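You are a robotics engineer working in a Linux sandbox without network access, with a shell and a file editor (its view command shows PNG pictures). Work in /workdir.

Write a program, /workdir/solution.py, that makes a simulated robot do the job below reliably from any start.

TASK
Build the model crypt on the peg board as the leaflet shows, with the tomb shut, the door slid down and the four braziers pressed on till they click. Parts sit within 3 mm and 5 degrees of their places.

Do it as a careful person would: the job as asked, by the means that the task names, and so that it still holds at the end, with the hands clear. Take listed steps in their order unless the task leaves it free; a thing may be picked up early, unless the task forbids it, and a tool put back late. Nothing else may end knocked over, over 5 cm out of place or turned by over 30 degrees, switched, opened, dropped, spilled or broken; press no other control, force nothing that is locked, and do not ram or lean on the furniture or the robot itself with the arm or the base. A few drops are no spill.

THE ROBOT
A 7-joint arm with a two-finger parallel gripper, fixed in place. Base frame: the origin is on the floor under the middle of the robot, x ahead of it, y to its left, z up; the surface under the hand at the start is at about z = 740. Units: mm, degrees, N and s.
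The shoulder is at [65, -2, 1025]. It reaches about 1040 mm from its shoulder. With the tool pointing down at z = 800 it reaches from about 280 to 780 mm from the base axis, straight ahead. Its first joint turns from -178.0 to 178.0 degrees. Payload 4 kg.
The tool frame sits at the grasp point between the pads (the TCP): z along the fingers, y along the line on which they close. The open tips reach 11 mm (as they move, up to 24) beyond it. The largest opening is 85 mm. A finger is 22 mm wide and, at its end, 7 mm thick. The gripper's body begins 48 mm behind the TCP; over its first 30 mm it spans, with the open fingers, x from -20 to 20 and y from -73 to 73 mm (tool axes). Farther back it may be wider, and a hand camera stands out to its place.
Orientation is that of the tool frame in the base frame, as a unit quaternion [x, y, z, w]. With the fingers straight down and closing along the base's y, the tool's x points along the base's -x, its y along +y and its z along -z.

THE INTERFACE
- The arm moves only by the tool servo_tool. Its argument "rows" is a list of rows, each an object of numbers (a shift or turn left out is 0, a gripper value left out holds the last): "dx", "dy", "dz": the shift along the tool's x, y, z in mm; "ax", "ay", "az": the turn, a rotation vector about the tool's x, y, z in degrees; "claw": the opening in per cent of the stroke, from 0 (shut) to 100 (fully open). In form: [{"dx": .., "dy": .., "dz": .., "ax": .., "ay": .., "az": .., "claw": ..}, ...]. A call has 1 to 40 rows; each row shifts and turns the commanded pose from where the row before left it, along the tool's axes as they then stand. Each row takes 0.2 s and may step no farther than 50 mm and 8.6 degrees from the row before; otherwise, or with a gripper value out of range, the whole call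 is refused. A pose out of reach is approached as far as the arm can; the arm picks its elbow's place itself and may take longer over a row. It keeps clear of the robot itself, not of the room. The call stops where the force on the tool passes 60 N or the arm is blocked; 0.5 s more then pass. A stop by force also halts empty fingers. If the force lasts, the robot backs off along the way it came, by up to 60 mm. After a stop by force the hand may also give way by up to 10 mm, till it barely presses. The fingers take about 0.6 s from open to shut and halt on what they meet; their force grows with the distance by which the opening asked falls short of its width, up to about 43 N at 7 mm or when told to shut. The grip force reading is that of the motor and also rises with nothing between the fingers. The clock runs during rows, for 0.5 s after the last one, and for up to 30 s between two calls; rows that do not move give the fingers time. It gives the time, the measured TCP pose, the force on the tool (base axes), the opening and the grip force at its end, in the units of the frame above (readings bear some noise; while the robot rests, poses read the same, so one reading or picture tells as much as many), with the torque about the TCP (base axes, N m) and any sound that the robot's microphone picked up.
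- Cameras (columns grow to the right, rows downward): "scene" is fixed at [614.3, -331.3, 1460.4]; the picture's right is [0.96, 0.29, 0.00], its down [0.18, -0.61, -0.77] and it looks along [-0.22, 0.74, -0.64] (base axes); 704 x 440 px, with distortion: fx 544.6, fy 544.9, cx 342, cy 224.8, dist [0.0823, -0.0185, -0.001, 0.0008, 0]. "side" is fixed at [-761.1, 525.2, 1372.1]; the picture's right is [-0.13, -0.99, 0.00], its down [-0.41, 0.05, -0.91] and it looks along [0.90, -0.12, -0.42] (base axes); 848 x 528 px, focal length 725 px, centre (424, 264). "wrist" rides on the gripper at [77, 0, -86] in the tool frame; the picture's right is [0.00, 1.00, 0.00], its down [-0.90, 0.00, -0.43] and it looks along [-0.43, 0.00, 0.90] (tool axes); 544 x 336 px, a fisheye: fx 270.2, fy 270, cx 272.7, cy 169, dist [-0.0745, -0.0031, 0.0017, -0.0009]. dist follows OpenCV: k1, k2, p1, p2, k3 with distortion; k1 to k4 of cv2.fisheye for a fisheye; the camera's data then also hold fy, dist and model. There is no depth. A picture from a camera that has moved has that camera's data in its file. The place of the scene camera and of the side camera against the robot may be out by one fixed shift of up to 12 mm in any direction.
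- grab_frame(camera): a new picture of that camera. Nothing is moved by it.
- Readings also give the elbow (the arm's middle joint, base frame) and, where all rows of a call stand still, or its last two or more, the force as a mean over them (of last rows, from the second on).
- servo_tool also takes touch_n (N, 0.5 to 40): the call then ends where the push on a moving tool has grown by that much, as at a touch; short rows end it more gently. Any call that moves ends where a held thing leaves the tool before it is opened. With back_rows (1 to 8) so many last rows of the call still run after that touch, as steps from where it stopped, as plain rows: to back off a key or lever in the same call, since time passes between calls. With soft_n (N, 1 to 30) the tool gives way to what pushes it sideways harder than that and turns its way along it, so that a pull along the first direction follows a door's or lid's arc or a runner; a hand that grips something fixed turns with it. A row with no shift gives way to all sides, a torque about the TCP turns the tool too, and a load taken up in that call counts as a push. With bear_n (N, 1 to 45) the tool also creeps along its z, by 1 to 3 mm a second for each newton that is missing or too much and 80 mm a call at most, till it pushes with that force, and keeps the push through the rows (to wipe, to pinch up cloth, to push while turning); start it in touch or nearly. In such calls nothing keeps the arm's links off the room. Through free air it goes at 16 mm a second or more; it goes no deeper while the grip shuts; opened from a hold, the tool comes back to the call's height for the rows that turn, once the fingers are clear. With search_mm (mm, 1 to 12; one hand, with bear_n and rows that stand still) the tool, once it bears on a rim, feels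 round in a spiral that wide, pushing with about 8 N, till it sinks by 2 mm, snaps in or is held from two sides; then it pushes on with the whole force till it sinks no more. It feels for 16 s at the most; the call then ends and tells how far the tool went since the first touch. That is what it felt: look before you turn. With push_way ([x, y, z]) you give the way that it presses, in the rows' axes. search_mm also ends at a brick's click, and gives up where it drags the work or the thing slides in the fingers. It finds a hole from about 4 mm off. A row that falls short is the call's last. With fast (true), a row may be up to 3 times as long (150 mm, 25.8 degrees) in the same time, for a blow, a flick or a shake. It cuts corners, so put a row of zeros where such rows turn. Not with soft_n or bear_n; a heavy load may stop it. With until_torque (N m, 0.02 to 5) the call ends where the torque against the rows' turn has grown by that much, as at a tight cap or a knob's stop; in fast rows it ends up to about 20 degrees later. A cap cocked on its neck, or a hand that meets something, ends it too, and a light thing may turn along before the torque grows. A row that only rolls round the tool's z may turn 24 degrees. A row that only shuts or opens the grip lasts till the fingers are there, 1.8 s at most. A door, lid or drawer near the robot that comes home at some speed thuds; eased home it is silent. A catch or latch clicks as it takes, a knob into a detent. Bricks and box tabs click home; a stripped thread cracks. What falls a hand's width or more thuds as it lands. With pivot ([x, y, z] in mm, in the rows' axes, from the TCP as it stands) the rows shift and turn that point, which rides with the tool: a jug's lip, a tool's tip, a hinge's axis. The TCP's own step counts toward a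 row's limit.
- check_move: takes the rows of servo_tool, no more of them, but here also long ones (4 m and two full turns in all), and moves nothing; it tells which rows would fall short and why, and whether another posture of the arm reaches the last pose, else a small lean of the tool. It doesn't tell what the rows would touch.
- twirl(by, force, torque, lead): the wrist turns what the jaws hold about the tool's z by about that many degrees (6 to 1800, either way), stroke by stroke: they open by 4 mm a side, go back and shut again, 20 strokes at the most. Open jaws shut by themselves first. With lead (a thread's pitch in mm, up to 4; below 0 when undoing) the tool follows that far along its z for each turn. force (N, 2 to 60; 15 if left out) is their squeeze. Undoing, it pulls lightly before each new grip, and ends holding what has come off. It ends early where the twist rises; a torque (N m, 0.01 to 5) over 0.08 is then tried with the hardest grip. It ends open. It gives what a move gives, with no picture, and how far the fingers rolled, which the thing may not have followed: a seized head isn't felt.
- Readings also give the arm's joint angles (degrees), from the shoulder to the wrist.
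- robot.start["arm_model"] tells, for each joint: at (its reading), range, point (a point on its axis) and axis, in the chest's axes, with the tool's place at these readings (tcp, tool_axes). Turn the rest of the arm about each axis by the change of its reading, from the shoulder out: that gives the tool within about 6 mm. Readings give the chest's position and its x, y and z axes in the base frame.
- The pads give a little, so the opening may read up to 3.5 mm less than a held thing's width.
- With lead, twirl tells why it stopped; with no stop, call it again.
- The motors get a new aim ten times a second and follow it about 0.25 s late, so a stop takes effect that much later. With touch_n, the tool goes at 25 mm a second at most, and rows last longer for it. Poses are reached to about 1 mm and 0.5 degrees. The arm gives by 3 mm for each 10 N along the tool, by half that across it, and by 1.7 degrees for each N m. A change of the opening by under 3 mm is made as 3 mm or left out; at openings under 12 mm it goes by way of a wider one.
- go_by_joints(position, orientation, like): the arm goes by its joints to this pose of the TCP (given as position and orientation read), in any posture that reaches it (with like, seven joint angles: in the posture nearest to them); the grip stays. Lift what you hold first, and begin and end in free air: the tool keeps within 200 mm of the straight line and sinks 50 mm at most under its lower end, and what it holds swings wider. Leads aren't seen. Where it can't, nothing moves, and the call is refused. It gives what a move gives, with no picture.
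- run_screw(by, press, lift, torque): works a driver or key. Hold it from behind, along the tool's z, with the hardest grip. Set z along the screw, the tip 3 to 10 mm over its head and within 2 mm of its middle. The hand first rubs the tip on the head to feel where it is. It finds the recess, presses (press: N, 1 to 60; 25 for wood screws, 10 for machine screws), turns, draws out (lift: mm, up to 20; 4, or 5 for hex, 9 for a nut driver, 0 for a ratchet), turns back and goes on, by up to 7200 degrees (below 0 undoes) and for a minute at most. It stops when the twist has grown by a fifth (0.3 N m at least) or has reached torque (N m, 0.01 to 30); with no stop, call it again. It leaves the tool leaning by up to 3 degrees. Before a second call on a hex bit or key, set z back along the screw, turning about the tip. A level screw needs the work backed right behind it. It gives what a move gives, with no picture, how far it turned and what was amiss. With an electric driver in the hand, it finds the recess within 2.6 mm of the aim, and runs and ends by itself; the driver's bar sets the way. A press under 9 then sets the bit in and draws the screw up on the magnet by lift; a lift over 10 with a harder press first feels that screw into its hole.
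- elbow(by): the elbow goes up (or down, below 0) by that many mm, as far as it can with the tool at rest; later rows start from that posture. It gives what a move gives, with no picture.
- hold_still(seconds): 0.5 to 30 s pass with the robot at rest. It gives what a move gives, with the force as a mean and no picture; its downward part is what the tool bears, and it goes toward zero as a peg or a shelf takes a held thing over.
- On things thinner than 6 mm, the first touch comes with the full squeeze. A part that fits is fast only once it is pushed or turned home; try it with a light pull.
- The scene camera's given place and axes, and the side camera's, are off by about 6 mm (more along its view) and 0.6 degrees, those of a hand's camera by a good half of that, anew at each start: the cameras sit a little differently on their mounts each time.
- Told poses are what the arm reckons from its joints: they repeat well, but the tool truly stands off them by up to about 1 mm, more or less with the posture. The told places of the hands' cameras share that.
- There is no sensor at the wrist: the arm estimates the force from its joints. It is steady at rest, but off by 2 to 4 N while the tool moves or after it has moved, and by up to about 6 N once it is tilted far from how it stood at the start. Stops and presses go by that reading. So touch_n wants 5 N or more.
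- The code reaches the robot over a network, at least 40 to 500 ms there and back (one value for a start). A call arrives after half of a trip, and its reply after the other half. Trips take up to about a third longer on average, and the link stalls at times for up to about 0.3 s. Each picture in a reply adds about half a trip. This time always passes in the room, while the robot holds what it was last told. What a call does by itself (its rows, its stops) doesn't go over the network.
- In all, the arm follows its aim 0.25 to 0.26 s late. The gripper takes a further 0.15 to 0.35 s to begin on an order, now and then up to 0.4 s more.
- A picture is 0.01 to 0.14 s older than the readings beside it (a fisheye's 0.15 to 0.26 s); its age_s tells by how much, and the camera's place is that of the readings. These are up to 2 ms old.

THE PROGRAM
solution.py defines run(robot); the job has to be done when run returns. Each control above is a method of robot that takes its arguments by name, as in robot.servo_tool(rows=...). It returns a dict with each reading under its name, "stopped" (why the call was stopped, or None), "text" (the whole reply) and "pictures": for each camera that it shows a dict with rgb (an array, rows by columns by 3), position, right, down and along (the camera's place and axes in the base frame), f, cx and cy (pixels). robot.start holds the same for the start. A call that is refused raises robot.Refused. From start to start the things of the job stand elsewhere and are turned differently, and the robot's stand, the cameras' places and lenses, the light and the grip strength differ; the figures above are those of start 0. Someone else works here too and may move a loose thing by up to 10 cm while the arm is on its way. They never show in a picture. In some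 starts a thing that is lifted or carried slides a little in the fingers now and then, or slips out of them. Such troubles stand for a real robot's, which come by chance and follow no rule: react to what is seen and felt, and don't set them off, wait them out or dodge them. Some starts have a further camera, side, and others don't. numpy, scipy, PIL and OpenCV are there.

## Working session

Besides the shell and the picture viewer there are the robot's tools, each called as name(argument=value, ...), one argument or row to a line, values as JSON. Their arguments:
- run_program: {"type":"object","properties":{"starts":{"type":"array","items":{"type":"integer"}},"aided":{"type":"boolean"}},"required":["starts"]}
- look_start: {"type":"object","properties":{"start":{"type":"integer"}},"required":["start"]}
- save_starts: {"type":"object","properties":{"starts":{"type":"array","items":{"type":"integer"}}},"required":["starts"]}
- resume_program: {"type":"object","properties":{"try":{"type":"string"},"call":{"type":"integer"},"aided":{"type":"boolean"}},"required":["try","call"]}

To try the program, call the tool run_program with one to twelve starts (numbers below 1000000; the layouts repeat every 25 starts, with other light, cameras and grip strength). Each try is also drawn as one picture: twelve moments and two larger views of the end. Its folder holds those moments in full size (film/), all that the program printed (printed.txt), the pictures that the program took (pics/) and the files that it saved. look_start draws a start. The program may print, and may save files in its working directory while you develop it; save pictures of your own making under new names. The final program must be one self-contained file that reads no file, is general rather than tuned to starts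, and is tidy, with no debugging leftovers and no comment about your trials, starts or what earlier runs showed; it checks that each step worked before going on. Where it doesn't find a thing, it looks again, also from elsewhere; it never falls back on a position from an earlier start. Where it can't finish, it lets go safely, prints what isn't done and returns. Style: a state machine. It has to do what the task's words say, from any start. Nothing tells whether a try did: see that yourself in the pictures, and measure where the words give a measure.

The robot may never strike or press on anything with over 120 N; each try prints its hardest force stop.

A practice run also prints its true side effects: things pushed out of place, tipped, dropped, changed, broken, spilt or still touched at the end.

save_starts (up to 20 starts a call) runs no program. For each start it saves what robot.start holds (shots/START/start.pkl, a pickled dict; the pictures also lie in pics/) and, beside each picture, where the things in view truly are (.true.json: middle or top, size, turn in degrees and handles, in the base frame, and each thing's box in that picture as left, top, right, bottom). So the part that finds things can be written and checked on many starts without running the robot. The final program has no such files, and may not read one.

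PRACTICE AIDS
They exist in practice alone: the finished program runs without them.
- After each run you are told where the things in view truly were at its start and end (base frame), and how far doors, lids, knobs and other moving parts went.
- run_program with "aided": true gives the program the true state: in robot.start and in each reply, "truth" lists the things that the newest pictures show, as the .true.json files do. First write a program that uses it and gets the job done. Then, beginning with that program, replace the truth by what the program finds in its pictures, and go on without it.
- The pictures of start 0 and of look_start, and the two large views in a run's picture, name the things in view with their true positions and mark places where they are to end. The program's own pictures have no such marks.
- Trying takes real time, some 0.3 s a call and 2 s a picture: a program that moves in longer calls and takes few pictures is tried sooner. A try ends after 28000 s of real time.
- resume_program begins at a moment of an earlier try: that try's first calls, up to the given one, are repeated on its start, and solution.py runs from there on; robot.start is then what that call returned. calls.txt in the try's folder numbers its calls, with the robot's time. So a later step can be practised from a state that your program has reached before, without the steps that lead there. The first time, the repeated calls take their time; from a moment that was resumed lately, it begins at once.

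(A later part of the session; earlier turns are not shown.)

View /workdir/v/m6.png

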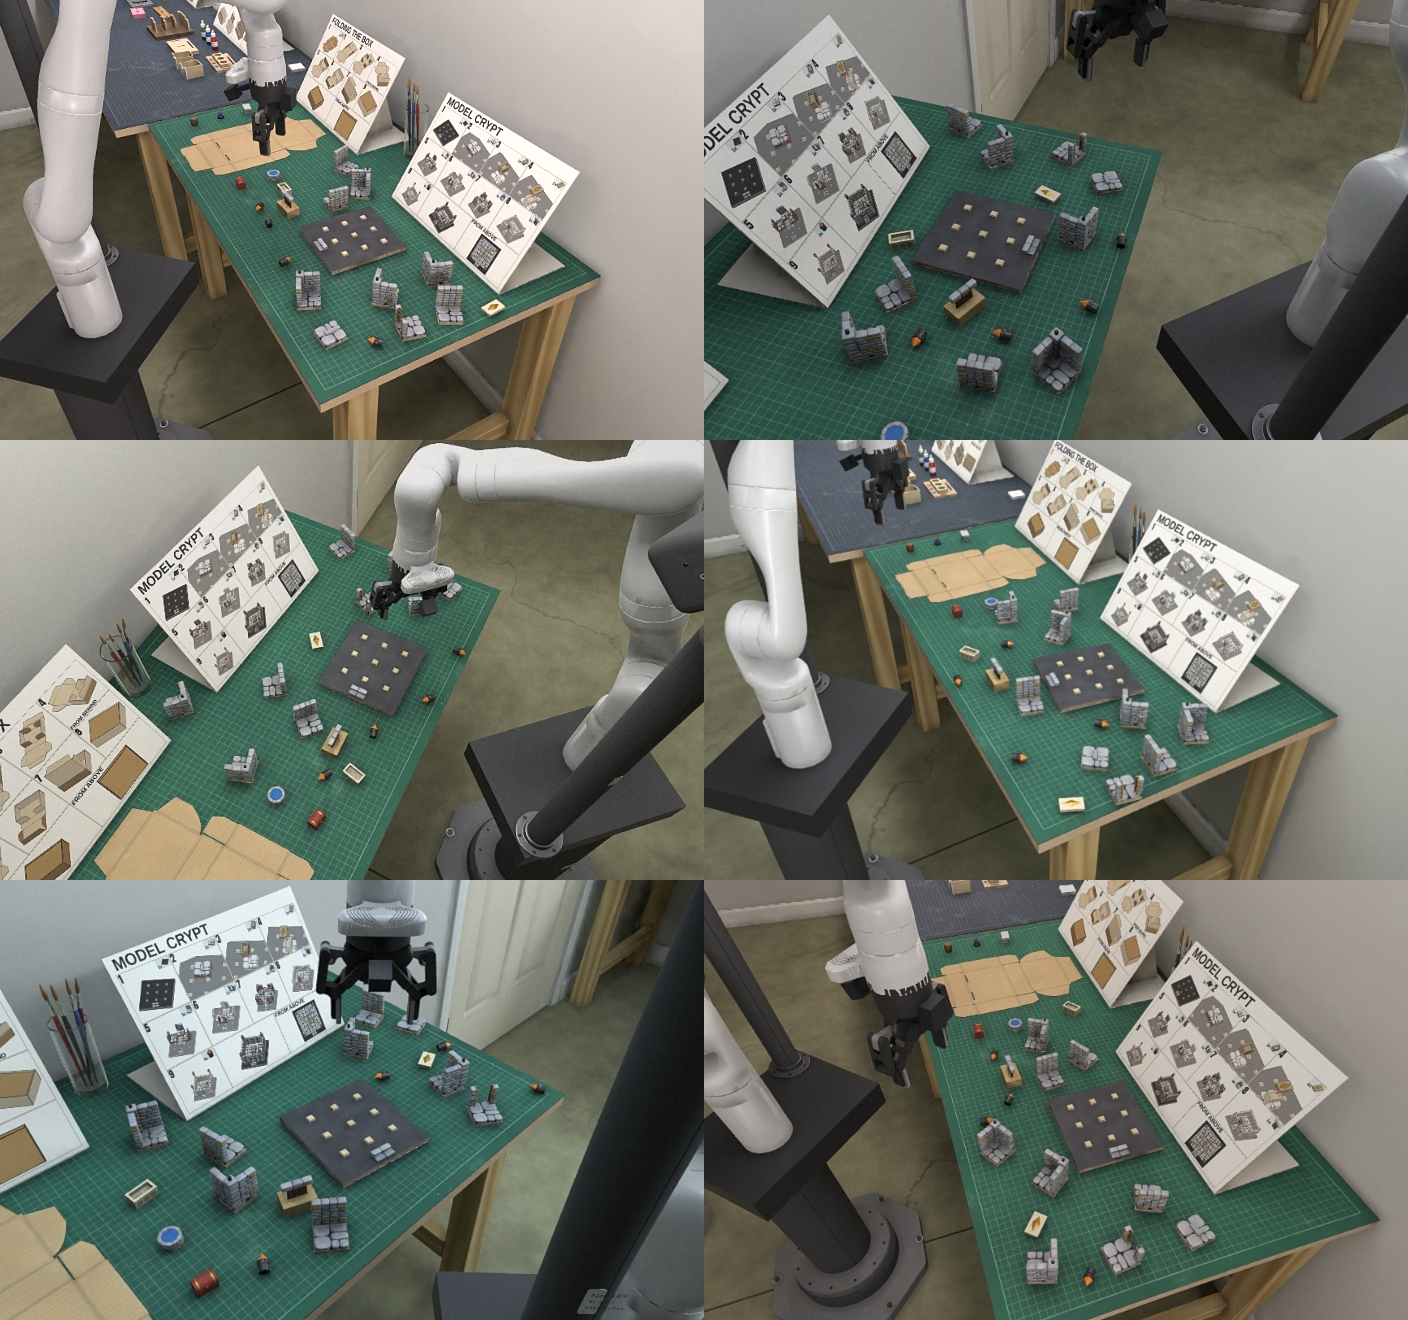

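View /workdir/v/m18.png

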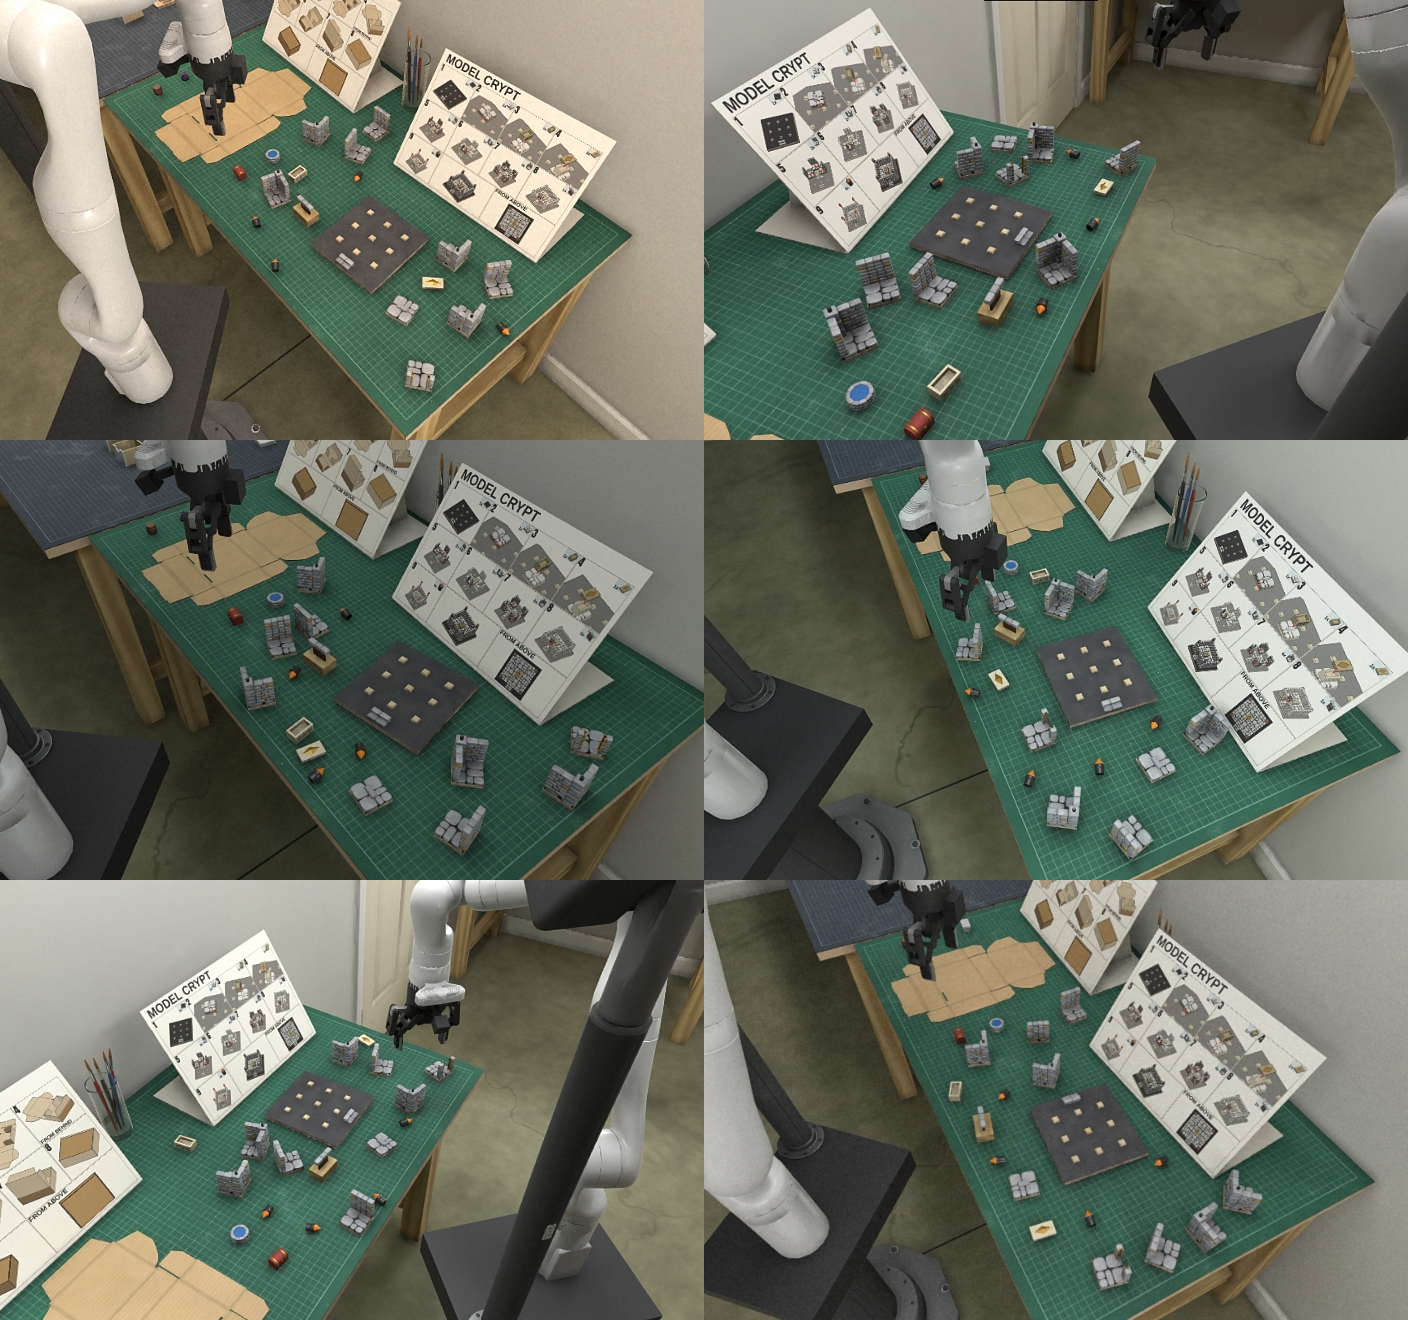

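```bash
cd /workdir; cat > geo.py <<'E'
import numpy as np, cv2, pickle, json
from scipy.spatial.transform import Rotation as Rot
def project(c,P):
    P=np.asarray(P,float); d=P-np.asarray(c['position'])
    x=d@np.asarray(c['right']); y=d@np.asarray(c['down']); z=d@np.asarray(c['along'])
    fy=c.get('fy',c['f']); k=c.get('dist')
    if c.get('model')=='fisheye':
        r=np.hypot(x,y)+1e-9; t=np.arctan2(r,z); t2=t*t
        td=t*(1+t2*(k[0]+t2*(k[1]+t2*(k[2]+t2*k[3])))); a=x/r*td; b=y/r*td
    else:
        a=x/z; b=y/z
        if k is not None:
            r2=a*a+b*b; g=1+r2*(k[0]+r2*(k[1]+r2*k[4]))
            a,b=a*g+2*k[2]*a*b+k[3]*(r2+2*a*a), b*g+k[2]*(r2+2*b*b)+2*k[3]*a*b
    return np.stack([c['f']*a+c['cx'],fy*b+c['cy']],-1)
def rays(c,uv):
    uv=np.asarray(uv,float); fy=c.get('fy',c['f']); k=c.get('dist')
    a=(uv[...,0]-c['cx'])/c['f']; b=(uv[...,1]-c['cy'])/fy
    if c.get('model')=='fisheye':
        td=np.hypot(a,b)+1e-12; t=td.copy()
        for _ in range(12):
            t2=t*t; t=td/(1+t2*(k[0]+t2*(k[1]+t2*(k[2]+t2*k[3]))))
        v=np.stack([a/td*np.sin(t),b/td*np.sin(t),np.cos(t)],-1)
    else:
        x,y=a,b
        if k is not None:
            for _ in range(8):
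                r2=x*x+y*y; g=1+r2*(k[0]+r2*(k[1]+r2*k[4]))
                x,y=(a-2*k[2]*x*y-k[3]*(r2+2*x*x))/g,(b-k[2]*(r2+2*y*y)-2*k[3]*x*y)/g
        v=np.stack([x,y,np.ones_like(x)],-1); v/=np.linalg.norm(v,axis=-1,keepdims=True)
    return v@np.array([c['right'],c['down'],c['along']])
def hit(c,uv,z):
    d=rays(c,uv); p=np.asarray(c['position']); return p+d*((z-p[2])/d[...,2])[...,None]
def tri(obs):
    A=np.zeros((3,3));b=np.zeros(3)
    for c,uv in obs:
        d=rays(c,uv); M=np.eye(3)-np.outer(d,d); A+=M; b+=M@np.asarray(c['position'])
    return np.linalg.solve(A,b)
def start(s): return pickle.load(open(f'/workdir/shots/{s}/start.pkl','rb'))
E
python3 -c "
from geo import *
d=start(0)['pictures']
print(hit(d['scene'],[[384,178],[499,307],[680,316],[113,106],[258,439]],740))
print(tri([(d['scene'],[456,55]),(d['side'],[193,156])]))
print(tri([(d['scene'],[615,158]),(d['side'],[365,119])]))
print(tri([(d['scene'],[384,178]),(d['side'],[262,320])]))
print(tri([(d['scene'],[423,52]),(d['side'],[147,187])]))
"
cat > solution.py <<'E'
import numpy as np, pickle
from scipy.spatial.transform import Rotation as Rot
def pose(r): return np.array(r['position'],float), Rot.from_quat(r['orientation']).as_matrix()
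def run(robot):
    print([a for a in dir(robot) if not a.startswith('_')])
    st={'r':robot.start}
    def go(p,R,claw=None):
        p0,R0=pose(st['r'])
        rv=Rot.from_matrix(R0.T@R).as_rotvec(degrees=True)
        n=int(max(np.linalg.norm(p-p0)/40,np.linalg.norm(rv)/8,1))+1
        rows=[]
        for i in range(n):
            Ri=R0@Rot.from_rotvec(rv*i/n,degrees=True).as_matrix()
            d=Ri.T@(p-p0)/n
            rows.append(dict(zip(['dx','dy','dz','ax','ay','az'],map(float,[*d,*(rv/n)]))))
            if claw is not None: rows[-1]['claw']=claw
        rows+= [{'dx':0.0}]*2
        print('check',robot.check_move(rows=rows)['text'])
        r=robot.servo_tool(rows=rows); st['r']=r
        print(r['text'], list(r.keys()), list(r.get('pictures',{})))
        print('err',pose(r)[0]-p, Rot.from_matrix(R.T@pose(r)[1]).as_rotvec(degrees=True))
    cam=np.array([77,0,-86.]); al=np.array([-.43,0,.903])
    def look(target,dist,az,pitch):
        # pitch: angle of camera axis from straight down, az: horizontal direction
        R=Rot.from_euler('z',az,degrees=True).as_matrix()@Rot.from_euler('y',-(pitch-25.45),degrees=True).as_matrix()@np.diag([-1.,1,-1])
        a=R@al
        p=np.array(target)-a*dist-R@cam
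        go(p,R)
        g=robot.grab_frame(camera='wrist'); print(g['text'],list(g.keys()))
    bl=np.array([420,590,740.]); br=np.array([660,375,740.]); up=np.array([65,70,215.])
    look((bl+br)/2+up*.5,260,47,55)
    for v in (.75,.45,.2):
        for u in (.17,.5,.83):
            look(bl+(br-bl)*u+up*v,175,47,45)
E
```

```text
[[ 406.64323401  690.51143404  740.        ]
 [ 689.24457427  364.92871672  740.        ]
 [ 976.41799371  434.47097839  740.        ]
 [-387.87155027  807.31745753  740.        ]
 [ 386.0047695    18.88410106  740.        ]]
[ 522.77659038  770.71002002 1011.71750562]
[ 799.45299987  454.6752886  1006.09960489]
[407.16826851 671.78122949 745.04248188]
[445.79454486 837.40289348 983.09252129]
```

```bash
cd /workdir; python3 - <<'E'
s=open('solution.py').read()
s=s.replace("bl=np.array([420,590,740.]); br=np.array([660,375,740.]); up=np.array([65,70,215.])","bl=np.array([407,683,740.]); br=np.array([689,365,740.]); up=np.array([112,90,268.])")
s=s.replace("look((bl+br)/2+up*.5,260,47,55)","look((bl+br)/2+up*.5,300,41,55)")
s=s.replace("for v in (.75,.45,.2):","for v in (.75,.48,.22):").replace("for u in (.17,.5,.83):","for u in (.14,.38,.62,.86):").replace("175,47,45","165,41,50")
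open('solution.py','w').write(s)
E
```

```text
(no output)
```

run_program(
  starts=[0],
)

```text
start 0: the program ran to its end; ended at 35 s after 39 calls; force stops 0; side effects: none; picture: runs/003_start0/film.png
truly, at the start (base frame, mm): peg board middle [381.0, 348.0, 752.0], turned -43.0 degrees; pegged floor tile middle [527.0, 243.0, 749.0], turned -75.0 degrees; crypt wall tile middle [87.0, 423.0, 771.0], turned -117.0 degrees; crypt wall tile middle [236.0, 643.0, 771.0], turned -154.0 degrees; crypt wall tile middle [648.0, 158.0, 771.0], turned -112.0 degrees; grooved doorway tile middle [638.0, 303.0, 766.0], turned 28.0 degrees; crypt corner tile middle [172.0, 350.0, 777.0], turned 82.0 degrees; crypt corner tile middle [774.0, 309.0, 777.0], turned -62.0 degrees; crypt corner tile middle [399.0, 104.0, 777.0], turned 99.0 degrees; crypt corner tile middle [266.0, 543.0, 777.0], turned -102.0 degrees; model tomb middle [292.0, 458.0, 749.0], turned -14.0 degrees; tomb lid middle [484.0, 131.0, 746.0], turned -73.0 degrees; model plank door middle [205.0, 442.0, 769.0], turned -65.0 degrees; model brazier middle [414.0, 499.0, 749.0], turned 117.0 degrees; model brazier middle [320.0, 170.0, 749.0], turned 96.0 degrees; model brazier middle [226.0, 262.0, 749.0], turned 116.0 degrees
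truly, at the end (base frame, mm): peg board middle [381.0, 348.0, 752.0], turned -43.0 degrees; pegged floor tile middle [527.0, 243.0, 749.0], turned -75.0 degrees; crypt wall tile middle [87.0, 423.0, 771.0], turned -117.0 degrees; crypt wall tile middle [236.0, 643.0, 771.0], turned -154.0 degrees; crypt wall tile middle [648.0, 158.0, 771.0], turned -112.0 degrees; grooved doorway tile middle [638.0, 303.0, 766.0], turned 28.0 degrees; crypt corner tile middle [172.0, 350.0, 777.0], turned 82.0 degrees; crypt corner tile middle [774.0, 309.0, 777.0], turned -62.0 degrees; crypt corner tile middle [399.0, 104.0, 777.0], turned 99.0 degrees; crypt corner tile middle [266.0, 543.0, 777.0], turned -102.0 degrees; model tomb middle [292.0, 458.0, 749.0], turned -14.0 degrees; tomb lid middle [484.0, 131.0, 746.0], turned -73.0 degrees; model plank door middle [205.0, 442.0, 769.0], turned -65.0 degrees; model brazier middle [414.0, 499.0, 749.0], turned 117.0 degrees; model brazier middle [320.0, 170.0, 749.0], turned 96.0 degrees; model brazier middle [226.0, 262.0, 749.0], turned 116.0 degrees
: [-0.342, 0.915, 0.076, 0.199]
contact_force: [1.0, 1.9, 2.2]
mean force: [1.32, 2.02, 1.81]
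ft_torque: [-0.28, 0.24, -0.08]
gripper_width: 85.1
finger_force: 0.1
joint angles: [26.0, 77.9, -87.2, 65.1, 96.9, 76.9, 128.2]
elbow: [434.0, 168.9, 1119.1]
joints allow a turn about the tool's z of: [330.0, -40.0]
chest position: [0.2, 0.1, 1024.8]
chest axes: [[1.0, 0.0, 0.0], [0.0, 1.0, 0.0], [0.0, 0.0, 1.0]] ['stopped', 'text', 't', 'position', 'orientation', 'contact_force', 'mean force', 'ft_torque', 'gripper_width', 'finger_force', 'joint angles', 'elbow', "joints allow a turn about the tool's z of", 'chest position', 'chest axes', 'pictures'] []
err [ 0.30025491 -0.6989053  -0.27388871] [-0.16514106 -0.05347378  0.04741049]
taken ['stopped', 'text', 'taken', 'pictures']
check every row is in reach
t: 32.0
position: [590.7, 492.3, 858.8]
orientation: [-0.342, 0.915, 0.075, 0.199]
contact_force: [-0.2, 0.2, 0.5]
mean force: [0.14, 0.12, 0.35]
ft_torque: [0.04, -0.14, -0.11]
gripper_width: 85.1
finger_force: 0.1
joint angles: [15.1, 78.2, -88.6, 68.2, 95.4, 75.0, 135.8]
elbow: [459.0, 96.1, 1117.0]
joints allow a turn about the tool's z of: [310.0, -40.0]
chest position: [0.2, 0.1, 1024.8]
chest axes: [[1.0, 0.0, 0.0], [0.0, 1.0, 0.0], [0.0, 0.0, 1.0]] ['stopped', 'text', 't', 'position', 'orientation', 'contact_force', 'mean force', 'ft_torque', 'gripper_width', 'finger_force', 'joint angles', 'elbow', "joints allow a turn about the tool's z of", 'chest position', 'chest axes', 'pictures'] []
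err [-0.17974509  0.2210947   0.02611129] [-0.06024189 -0.01425297  0.02458758]
taken ['stopped', 'text', 'taken', 'pictures']
check every row is in reach
t: 34.3
position: [658.4, 415.8, 859.1]
orientation: [-0.342, 0.915, 0.076, 0.2]
contact_force: [1.6, 1.4, 1.8]
mean force: [1.6, 1.43, 1.86]
ft_torque: [-0.3, 0.26, -0.1]
gripper_width: 85.1
finger_force: 0.0
joint angles: [5.9, 79.3, -90.4, 66.6, 93.6, 73.7, 146.7]
elbow: [471.0, 31.1, 1109.2]
joints allow a turn about the tool's z of: [320.0, -20.0]
chest position: [0.2, 0.1, 1024.8]
chest axes: [[1.0, 0.0, 0.0], [0.0, 1.0, 0.0], [0.0, 0.0, 1.0]] ['stopped', 'text', 't', 'position', 'orientation', 'contact_force', 'mean force', 'ft_torque', 'gripper_width', 'finger_force', 'joint angles', 'elbow', "joints allow a turn about the tool's z of", 'chest position', 'chest axes', 'pictures'] []
err [-0.15974509  0.0410947   0.32611129] [-0.12589407 -0.15834589  0.03886891]
taken ['stopped', 'text', 'taken', 'pictures']
```

```bash
cd /workdir; ls runs/003_start0 runs/003_start0/pics | head -50; head -8 runs/003_start0/printed.txt; head -5 runs/003_start0/calls.txt; python3 -c "
import cv2,glob,numpy as np
fs=sorted(glob.glob('runs/003_start0/pics/*wrist.png'))
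print(fs)
ims=[cv2.imread(f) for f in fs]
cv2.imwrite('v/a.png',cv2.resize(ims[-13],None,fx=2.5,fy=2.5,interpolation=cv2.INTER_CUBIC))
I=[cv2.resize(i[40:270,150:400],None,fx=2,fy=2,interpolation=cv2.INTER_CUBIC) for i in ims[-12:]]
cv2.imwrite('v/b.png',np.vstack([np.hstack(I[k:k+4]) for k in (0,4,8)]))
"
```

```text
runs/003_start0:
calls.txt
film
film.png
pics
printed.txt
solution.py

runs/003_start0/pics:
000_scene.json
000_scene.png
000_side.json
000_side.png
000_wrist.json
000_wrist.png
003_wrist.json
003_wrist.png
007_wrist.json
007_wrist.png
010_wrist.json
010_wrist.png
013_wrist.json
013_wrist.png
017_wrist.json
017_wrist.png
021_wrist.json
021_wrist.png
024_wrist.json
024_wrist.png
027_wrist.json
027_wrist.png
031_wrist.json
031_wrist.png
035_wrist.json
035_wrist.png
038_wrist.json
038_wrist.png
041_wrist.json
041_wrist.png
045_wrist.json
045_wrist.png
['Refused', 'start']
check every row is in reach
t: 2.7
position: [501.0, 479.5, 1008.5]
orientation: [-0.338, 0.906, 0.091, 0.239]
contact_force: [1.4, -0.5, 0.8]
mean force: [1.87, -0.6, 0.48]
ft_torque: [0.11, 0.39, 0.18]
1 0.1 s check_move
2 2.7 s servo_tool
3 2.9 s grab_frame
4 3.3 s check_move
5 5.8 s servo_tool
['runs/003_start0/pics/000_wrist.png', 'runs/003_start0/pics/003_wrist.png', 'runs/003_start0/pics/007_wrist.png', 'runs/003_start0/pics/010_wrist.png', 'runs/003_start0/pics/013_wrist.png', 'runs/003_start0/pics/017_wrist.png', 'runs/003_start0/pics/021_wrist.png', 'runs/003_start0/pics/024_wrist.png', 'runs/003_start0/pics/027_wrist.png', 'runs/003_start0/pics/031_wrist.png', 'runs/003_start0/pics/035_wrist.png', 'runs/003_start0/pics/038_wrist.png', 'runs/003_start0/pics/041_wrist.png', 'runs/003_start0/pics/045_wrist.png']
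```

View /workdir/v/b.png

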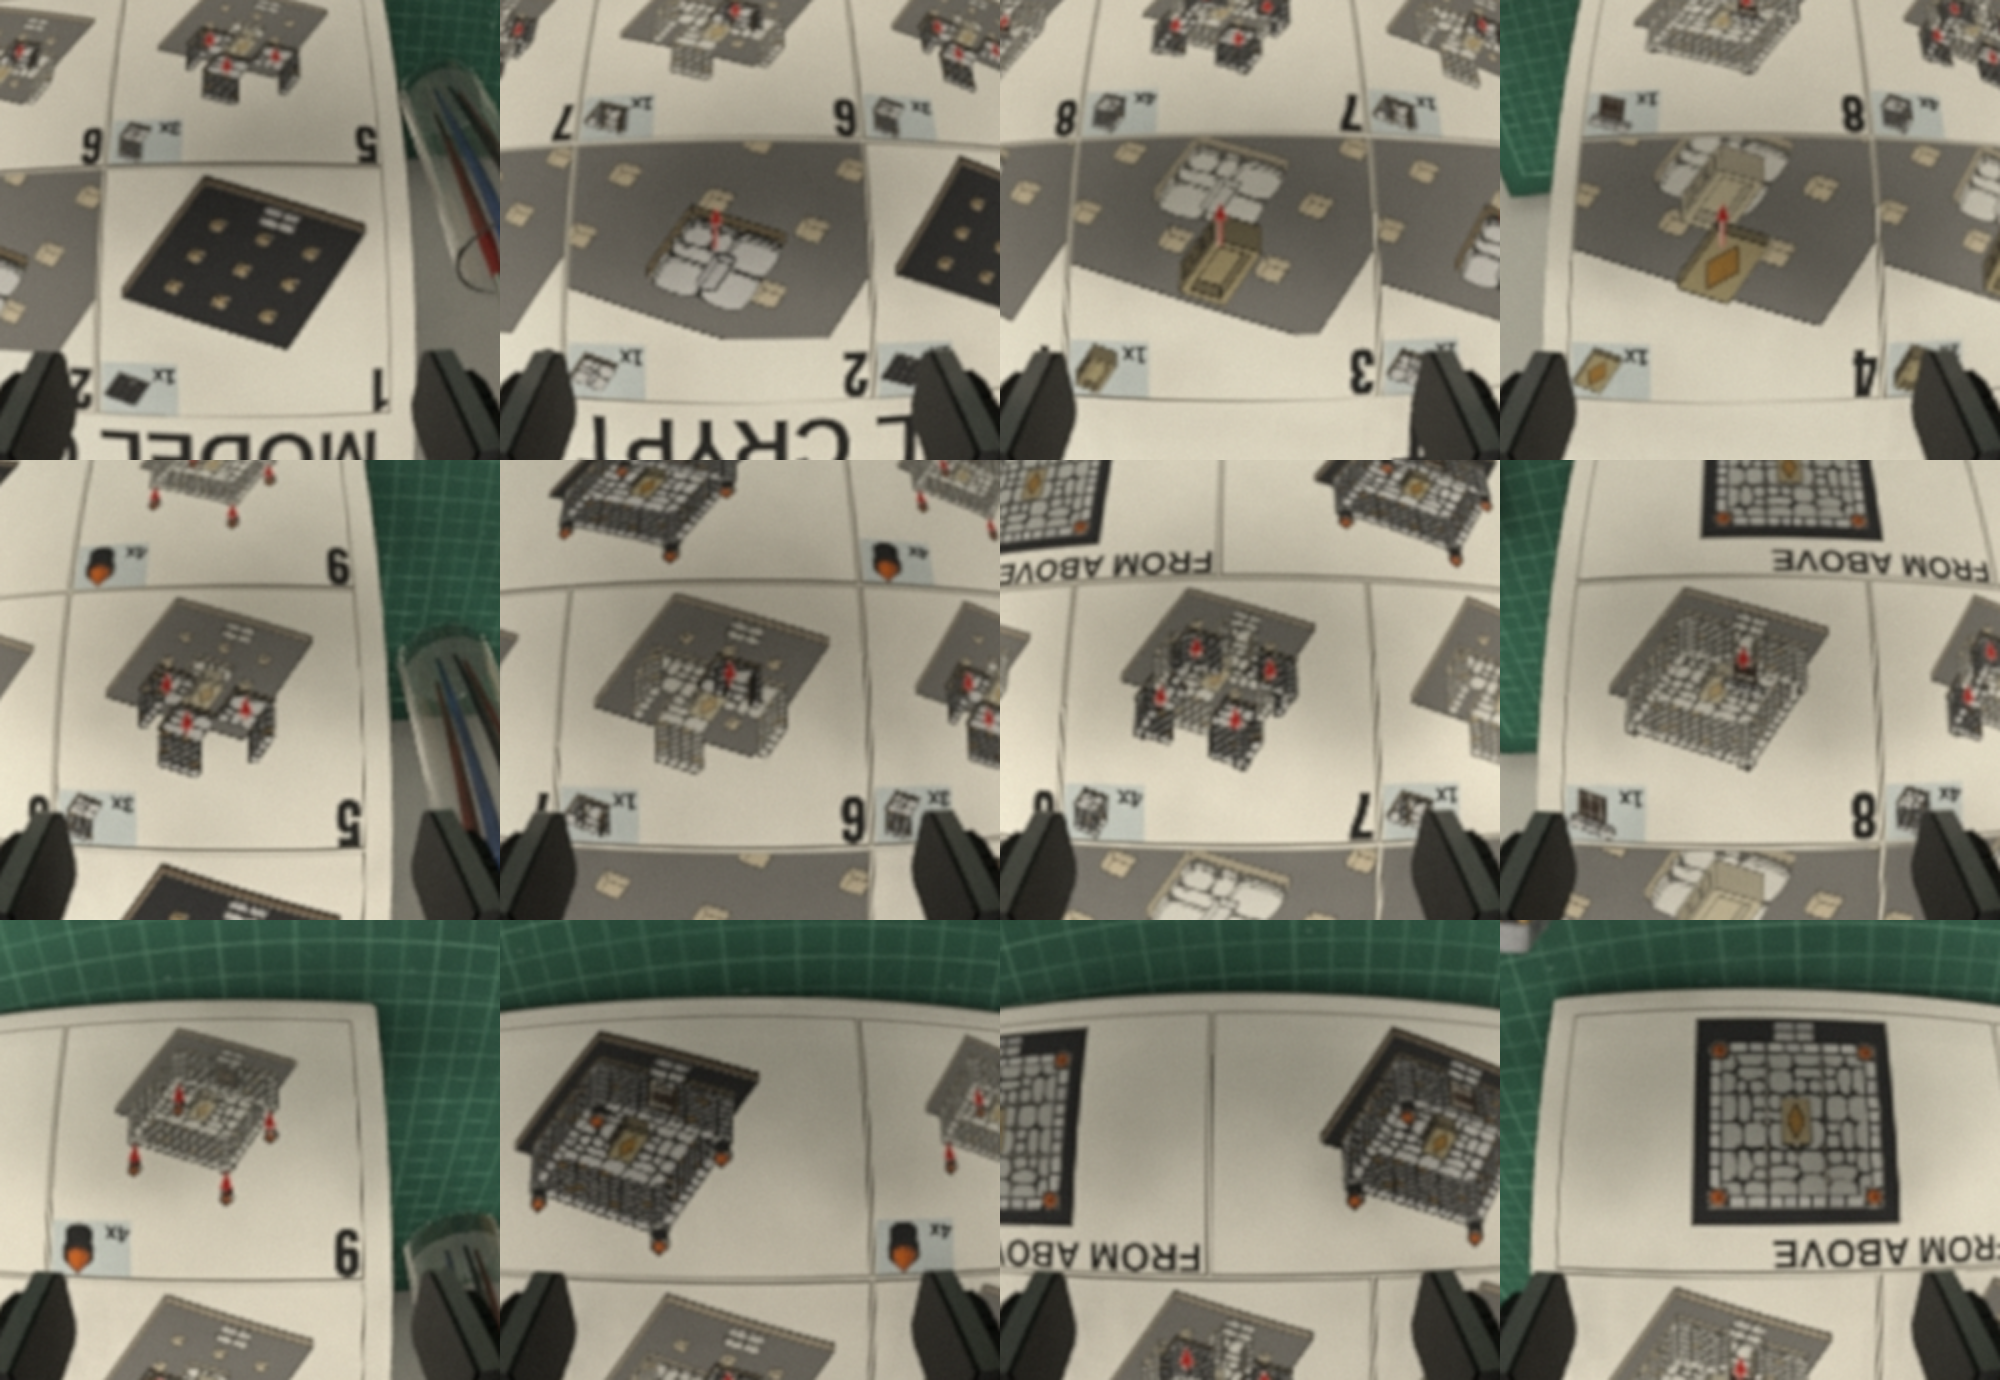

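```bash
cd /workdir; python3 -c "
import cv2,glob,numpy as np
fs=sorted(glob.glob('runs/003_start0/pics/*wrist.png'))
ims=[cv2.imread(f) for f in fs][-12:]
I=[cv2.resize(ims[k][a:a+120,b:b+130][::-1,::-1],None,fx=5,fy=5,interpolation=cv2.INTER_CUBIC) for k,a,b in ((1,100,200),(2,95,200),(11,80,235))]
cv2.imwrite('v/b.png',np.hstack(I))
"
cat > solution.py <<'E'
import numpy as np, pickle
from scipy.spatial.transform import Rotation as Rot
def pose(r): return np.array(r['position'],float), Rot.from_quat(r['orientation']).as_matrix()
def run(robot):
    st={'r':robot.start}; log=[]
    def go(p,R,claw=None):
        p0,R0=pose(st['r'])
        rv=Rot.from_matrix(R0.T@R).as_rotvec(degrees=True)
        n=int(max(np.linalg.norm(p-p0)/40,np.linalg.norm(rv)/8,1))+1
        rows=[]
        for i in range(n):
            Ri=R0@Rot.from_rotvec(rv*i/n,degrees=True).as_matrix()
            d=Ri.T@(p-p0)/n
            rows.append(dict(zip(['dx','dy','dz','ax','ay','az'],map(float,[*d,*(rv/n)]))))
            if claw is not None: rows[-1]['claw']=claw
        rows+= [{'dx':0.0}]*2
        r=robot.servo_tool(rows=rows); st['r']=r
        e=pose(r)[0]-p
        if np.linalg.norm(e)>3 or r['stopped']: print('err',e.round(1), r['stopped'],r['joint angles'])
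    cam=np.array([77,0,-86.]); al=np.array([-.43,0,.903])
    def look(name,target,dist,az,pitch,up=False):
        R=Rot.from_euler('z',az,degrees=True).as_matrix()@Rot.from_euler('y',-(pitch-25.45),degrees=True).as_matrix()@np.diag([-1.,1,-1])
        a=R@al
        p=np.array(target)-a*dist-R@cam
        if up:
            p0,R0=pose(st['r']); go(np.array([p0[0],p0[1],900]),R0); go(np.array([p[0],p[1],900]),R)
        go(p,R)
        g=robot.grab_frame(camera='wrist'); log.append((name,g['pictures']['wrist'],{k:v for k,v in st['r'].items() if k!='pictures'}))
    T={'wall':(87,423,775),'door':(205,442,775),'corner':(266,543,785),'tomb':(292,458,752),'board':(381,348,756),'brazier':(320,170,750),'lid':(484,131,748),'floor':(527,243,752),'doorway':(638,303,770),'wall2':(648,158,775),'corner2':(399,104,785)}
    for n,t in T.items():
        az0=np.degrees(np.arctan2(t[1],t[0]))
        d=220 if n=='board' else 175
        look(n,t,d,az0+20,0,True)
        for az in (az0-10,az0+70,az0+150):
            look(n,t,d,az,30)
        look(n,t,d+20,az0+70,10)
    pickle.dump(log,open('log.pkl','wb'))
E
```

```text
(no output)
```

View /workdir/v/b.png

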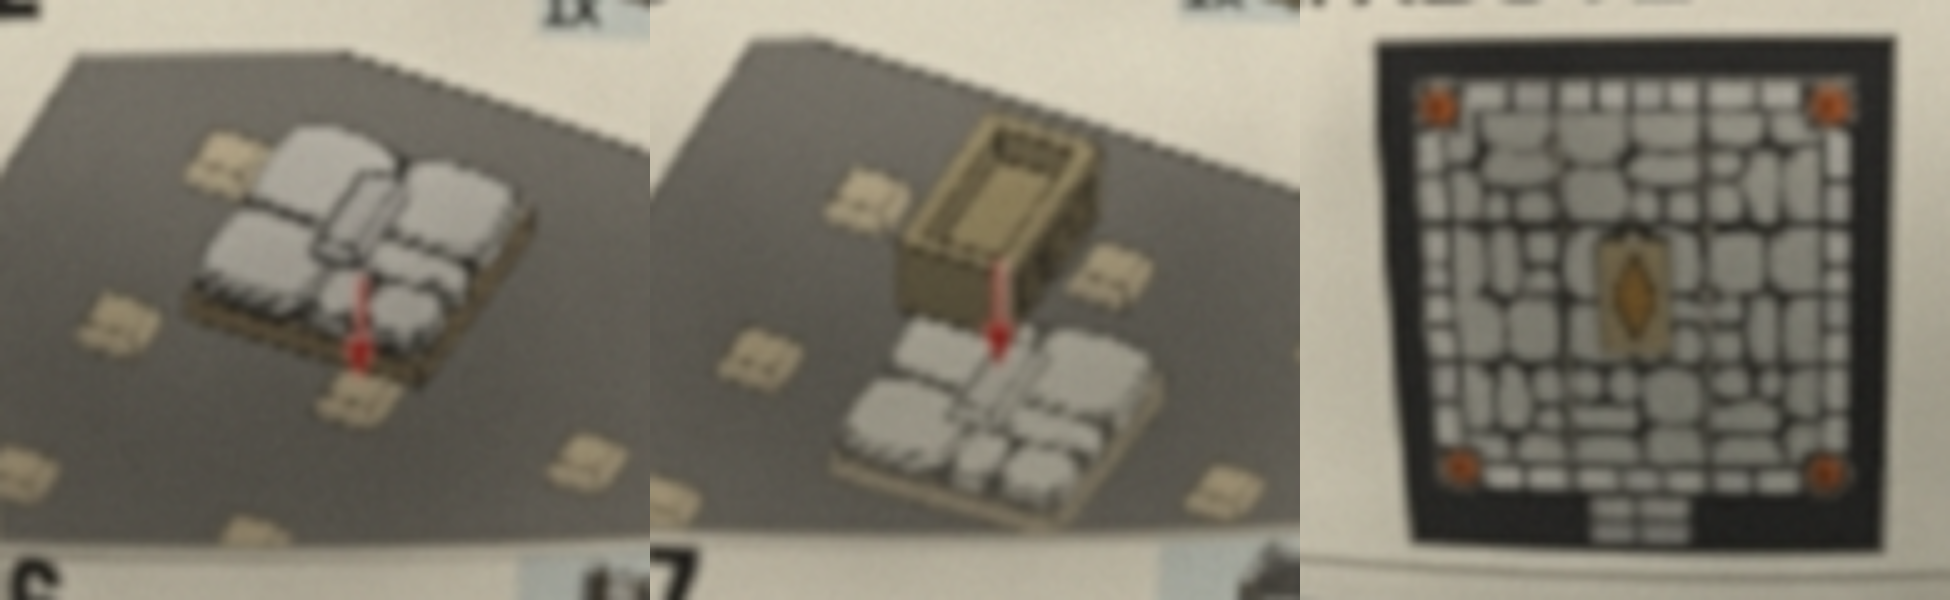

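run_program(
  starts=[0],
)

```text
start 0: the program ran to its end; ended at 161 s after 132 calls; force stops 0; side effects: none; picture: runs/004_start0/film.png
truly, at the start (base frame, mm): peg board middle [381.0, 348.0, 752.0], turned -43.0 degrees; pegged floor tile middle [527.0, 243.0, 749.0], turned -75.0 degrees; crypt wall tile middle [87.0, 423.0, 771.0], turned -117.0 degrees; crypt wall tile middle [236.0, 643.0, 771.0], turned -154.0 degrees; crypt wall tile middle [648.0, 158.0, 771.0], turned -112.0 degrees; grooved doorway tile middle [638.0, 303.0, 766.0], turned 28.0 degrees; crypt corner tile middle [172.0, 350.0, 777.0], turned 82.0 degrees; crypt corner tile middle [774.0, 309.0, 777.0], turned -62.0 degrees; crypt corner tile middle [399.0, 104.0, 777.0], turned 99.0 degrees; crypt corner tile middle [266.0, 543.0, 777.0], turned -102.0 degrees; model tomb middle [292.0, 458.0, 749.0], turned -14.0 degrees; tomb lid middle [484.0, 131.0, 746.0], turned -73.0 degrees; model plank door middle [205.0, 442.0, 769.0], turned -65.0 degrees; model brazier middle [414.0, 499.0, 749.0], turned 117.0 degrees; model brazier middle [320.0, 170.0, 749.0], turned 96.0 degrees; model brazier middle [226.0, 262.0, 749.0], turned 116.0 degrees
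truly, at the end (base frame, mm): peg board middle [381.0, 348.0, 752.0], turned -43.0 degrees; pegged floor tile middle [527.0, 243.0, 749.0], turned -75.0 degrees; crypt wall tile middle [87.0, 423.0, 771.0], turned -117.0 degrees; crypt wall tile middle [236.0, 643.0, 771.0], turned -154.0 degrees; crypt wall tile middle [648.0, 158.0, 771.0], turned -112.0 degrees; grooved doorway tile middle [638.0, 303.0, 766.0], turned 28.0 degrees; crypt corner tile middle [172.0, 350.0, 777.0], turned 82.0 degrees; crypt corner tile middle [774.0, 309.0, 777.0], turned -62.0 degrees; crypt corner tile middle [399.0, 104.0, 777.0], turned 99.0 degrees; crypt corner tile middle [361.0, 530.0, 777.0], turned -111.0 degrees; model tomb middle [292.0, 458.0, 749.0], turned -14.0 degrees; tomb lid middle [484.0, 131.0, 746.0], turned -73.0 degrees; model plank door middle [205.0, 442.0, 769.0], turned -65.0 degrees; model brazier middle [414.0, 499.0, 749.0], turned 117.0 degrees; model brazier middle [320.0, 170.0, 749.0], turned 96.0 degrees; model brazier middle [226.0, 262.0, 749.0], turned 116.0 degrees
err [ 0.1 -5.  -0.1] None [47.9, 96.5, -121.8, 108.5, 86.6, 117.4, 175.4]
err [-0.6 -5.8  0.5] None [34.9, 95.0, -119.6, 100.7, 89.9, 115.4, 175.3]
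err [  8.6 -11.8 -11. ] None [39.2, 91.2, -115.4, 96.7, 88.4, 117.4, 175.3]
err [-29.9 -56.9  -0.5] None [51.3, 77.2, -96.0, 55.0, 79.2, 117.6, 175.4]
err [-24.  -45.9  38.5] None [53.9, 78.1, -93.7, 48.5, 80.1, 118.1, 175.4]
err [-1.8 -4.8 -0.2] None [38.1, 86.4, -108.6, 75.9, 91.3, 104.2, 175.5]
err [ 13.6 -15.1 -17.2] None [38.1, 86.4, -108.6, 75.9, 91.3, 104.2, 175.5]
err [-1.1 -1.3 -6.3] None [40.4, 86.3, -116.3, 74.1, 94.5, 111.6, 175.1]
err [-2.9 -5.1 -0.2] None [26.6, 92.0, -110.4, 92.4, 91.5, 106.0, 175.5]
err [ 11.3 -17.  -16.8] None [27.3, 93.3, -112.4, 92.4, 93.0, 108.1, 175.4]
err [-3.3  1.2 -1.3] None [7.5, 91.5, -118.5, 99.6, 86.5, 113.7, 175.6]
err [-20.2 -29.   -0.7] None [9.1, 93.8, -121.9, 99.9, 88.4, 117.5, 175.5]
err [  5.8 -27.  -18.5] None [11.1, 90.9, -118.8, 98.2, 87.3, 117.5, 175.3]
err [-3.4 -3.1 -0.3] None [-9.1, 99.8, -123.5, 129.0, 76.4, 117.5, 175.3]
err [-4.4 -3.2 -0. ] None [-21.8, 97.6, -117.1, 106.2, 90.6, 113.6, 175.4]
err [ -2.3 -15.  -10.3] None [-16.8, 94.8, -114.9, 102.2, 89.5, 117.5, 175.0]
err [-4.8 -3.4 -0. ] None [-8.6, 90.1, -107.9, 89.7, 90.8, 103.7, 175.3]
err [  0.6 -21.1 -16.9] None [-8.6, 90.1, -107.9, 89.7, 90.8, 103.7, 175.3]
err [-114.9  -73.    -0.3] None [0.1, 85.9, -116.9, 74.8, 92.3, 117.4, 175.4]
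err [-107.1  -67.9   59.9] None [1.9, 85.5, -115.3, 70.6, 92.9, 117.5, 175.4]
err [-5.8 -2.3  0.1] None [3.2, 83.9, -101.0, 57.8, 90.9, 98.0, 175.4]
err [ -0.3 -19.9 -16.8] None [3.2, 83.9, -101.0, 57.8, 90.9, 98.0, 175.4]
err [  0.4  -1.7 -46.4] None [3.3, 82.7, -101.0, 57.2, 90.1, 98.6, 175.3]
err [-37.3 118.1 -45.2] None [3.7, 82.4, -100.7, 55.5, 89.6, 99.6, 175.5]
err [-36.6 112.6  14.4] None [3.5, 82.3, -100.2, 55.2, 89.5, 100.0, 175.0]
err [-6.1 -3.4 -0.9] None [-14.4, 83.9, -102.1, 69.6, 88.8, 99.2, 175.3]
err [ -4.3 -21.8 -17.7] None [-14.4, 83.9, -102.1, 69.6, 88.8, 99.2, 175.3]
err [  0.3  -1.6 -36.2] None [-13.9, 83.7, -105.3, 68.6, 90.0, 102.2, 175.2]
err [-4.4 -1.7 -0.1] None [-24.0, 95.0, -124.2, 119.3, 76.9, 117.4, 175.7]
```

```bash
cd /workdir; ls runs/004_start0; cat > crop.py <<'E'
from geo import *
def virt(c,target,half=45,n=330):
    """undistorted, upright view centred on target"""
    p=np.asarray(c['position']); a=np.asarray(target,float)-p; D=np.linalg.norm(a); a/=D
    r=np.cross(a,[0,0,1.]); 
    if np.linalg.norm(r)<.1: r=np.cross(a,[0,1,0.])
    r/=np.linalg.norm(r); d=np.cross(a,r)
    g=np.linspace(-half,half,n); X,Y=np.meshgrid(g,g)
    P=np.asarray(target)+X[...,None]*r+Y[...,None]*d
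    uv=project(c,P).astype(np.float32)
    return cv2.remap(c['rgb'][...,::-1],uv[...,0],uv[...,1],cv2.INTER_CUBIC)
E
python3 -c "
from crop import *
L=pickle.load(open('runs/004_start0/log.pkl','rb'))
T={'wall':(87,423,770),'door':(205,442,770),'corner2':(399,104,777),'tomb':(292,458,752),'board':(381,348,756),'brazier':(320,170,750),'lid':(484,131,748),'floor':(527,243,752),'doorway':(638,303,770),'wall2':(648,158,770)}
for f,names in (('a',['wall','door','corner2','doorway']),('b',['tomb','lid','brazier','floor','board'])):
  rows=[]
  for n in names:
    h={'tomb':30,'lid':30,'brazier':22,'floor':40,'board':50}.get(n,52)
    rows.append(np.hstack([virt(c,T[n],h,380 if f=='a' else 320) for m,c,r in L if m==n]))
  cv2.imwrite(f'v/{f}.png',np.vstack(rows))
"
```

```text
calls.txt
film
film.png
log.pkl
pics
printed.txt
solution.py
```

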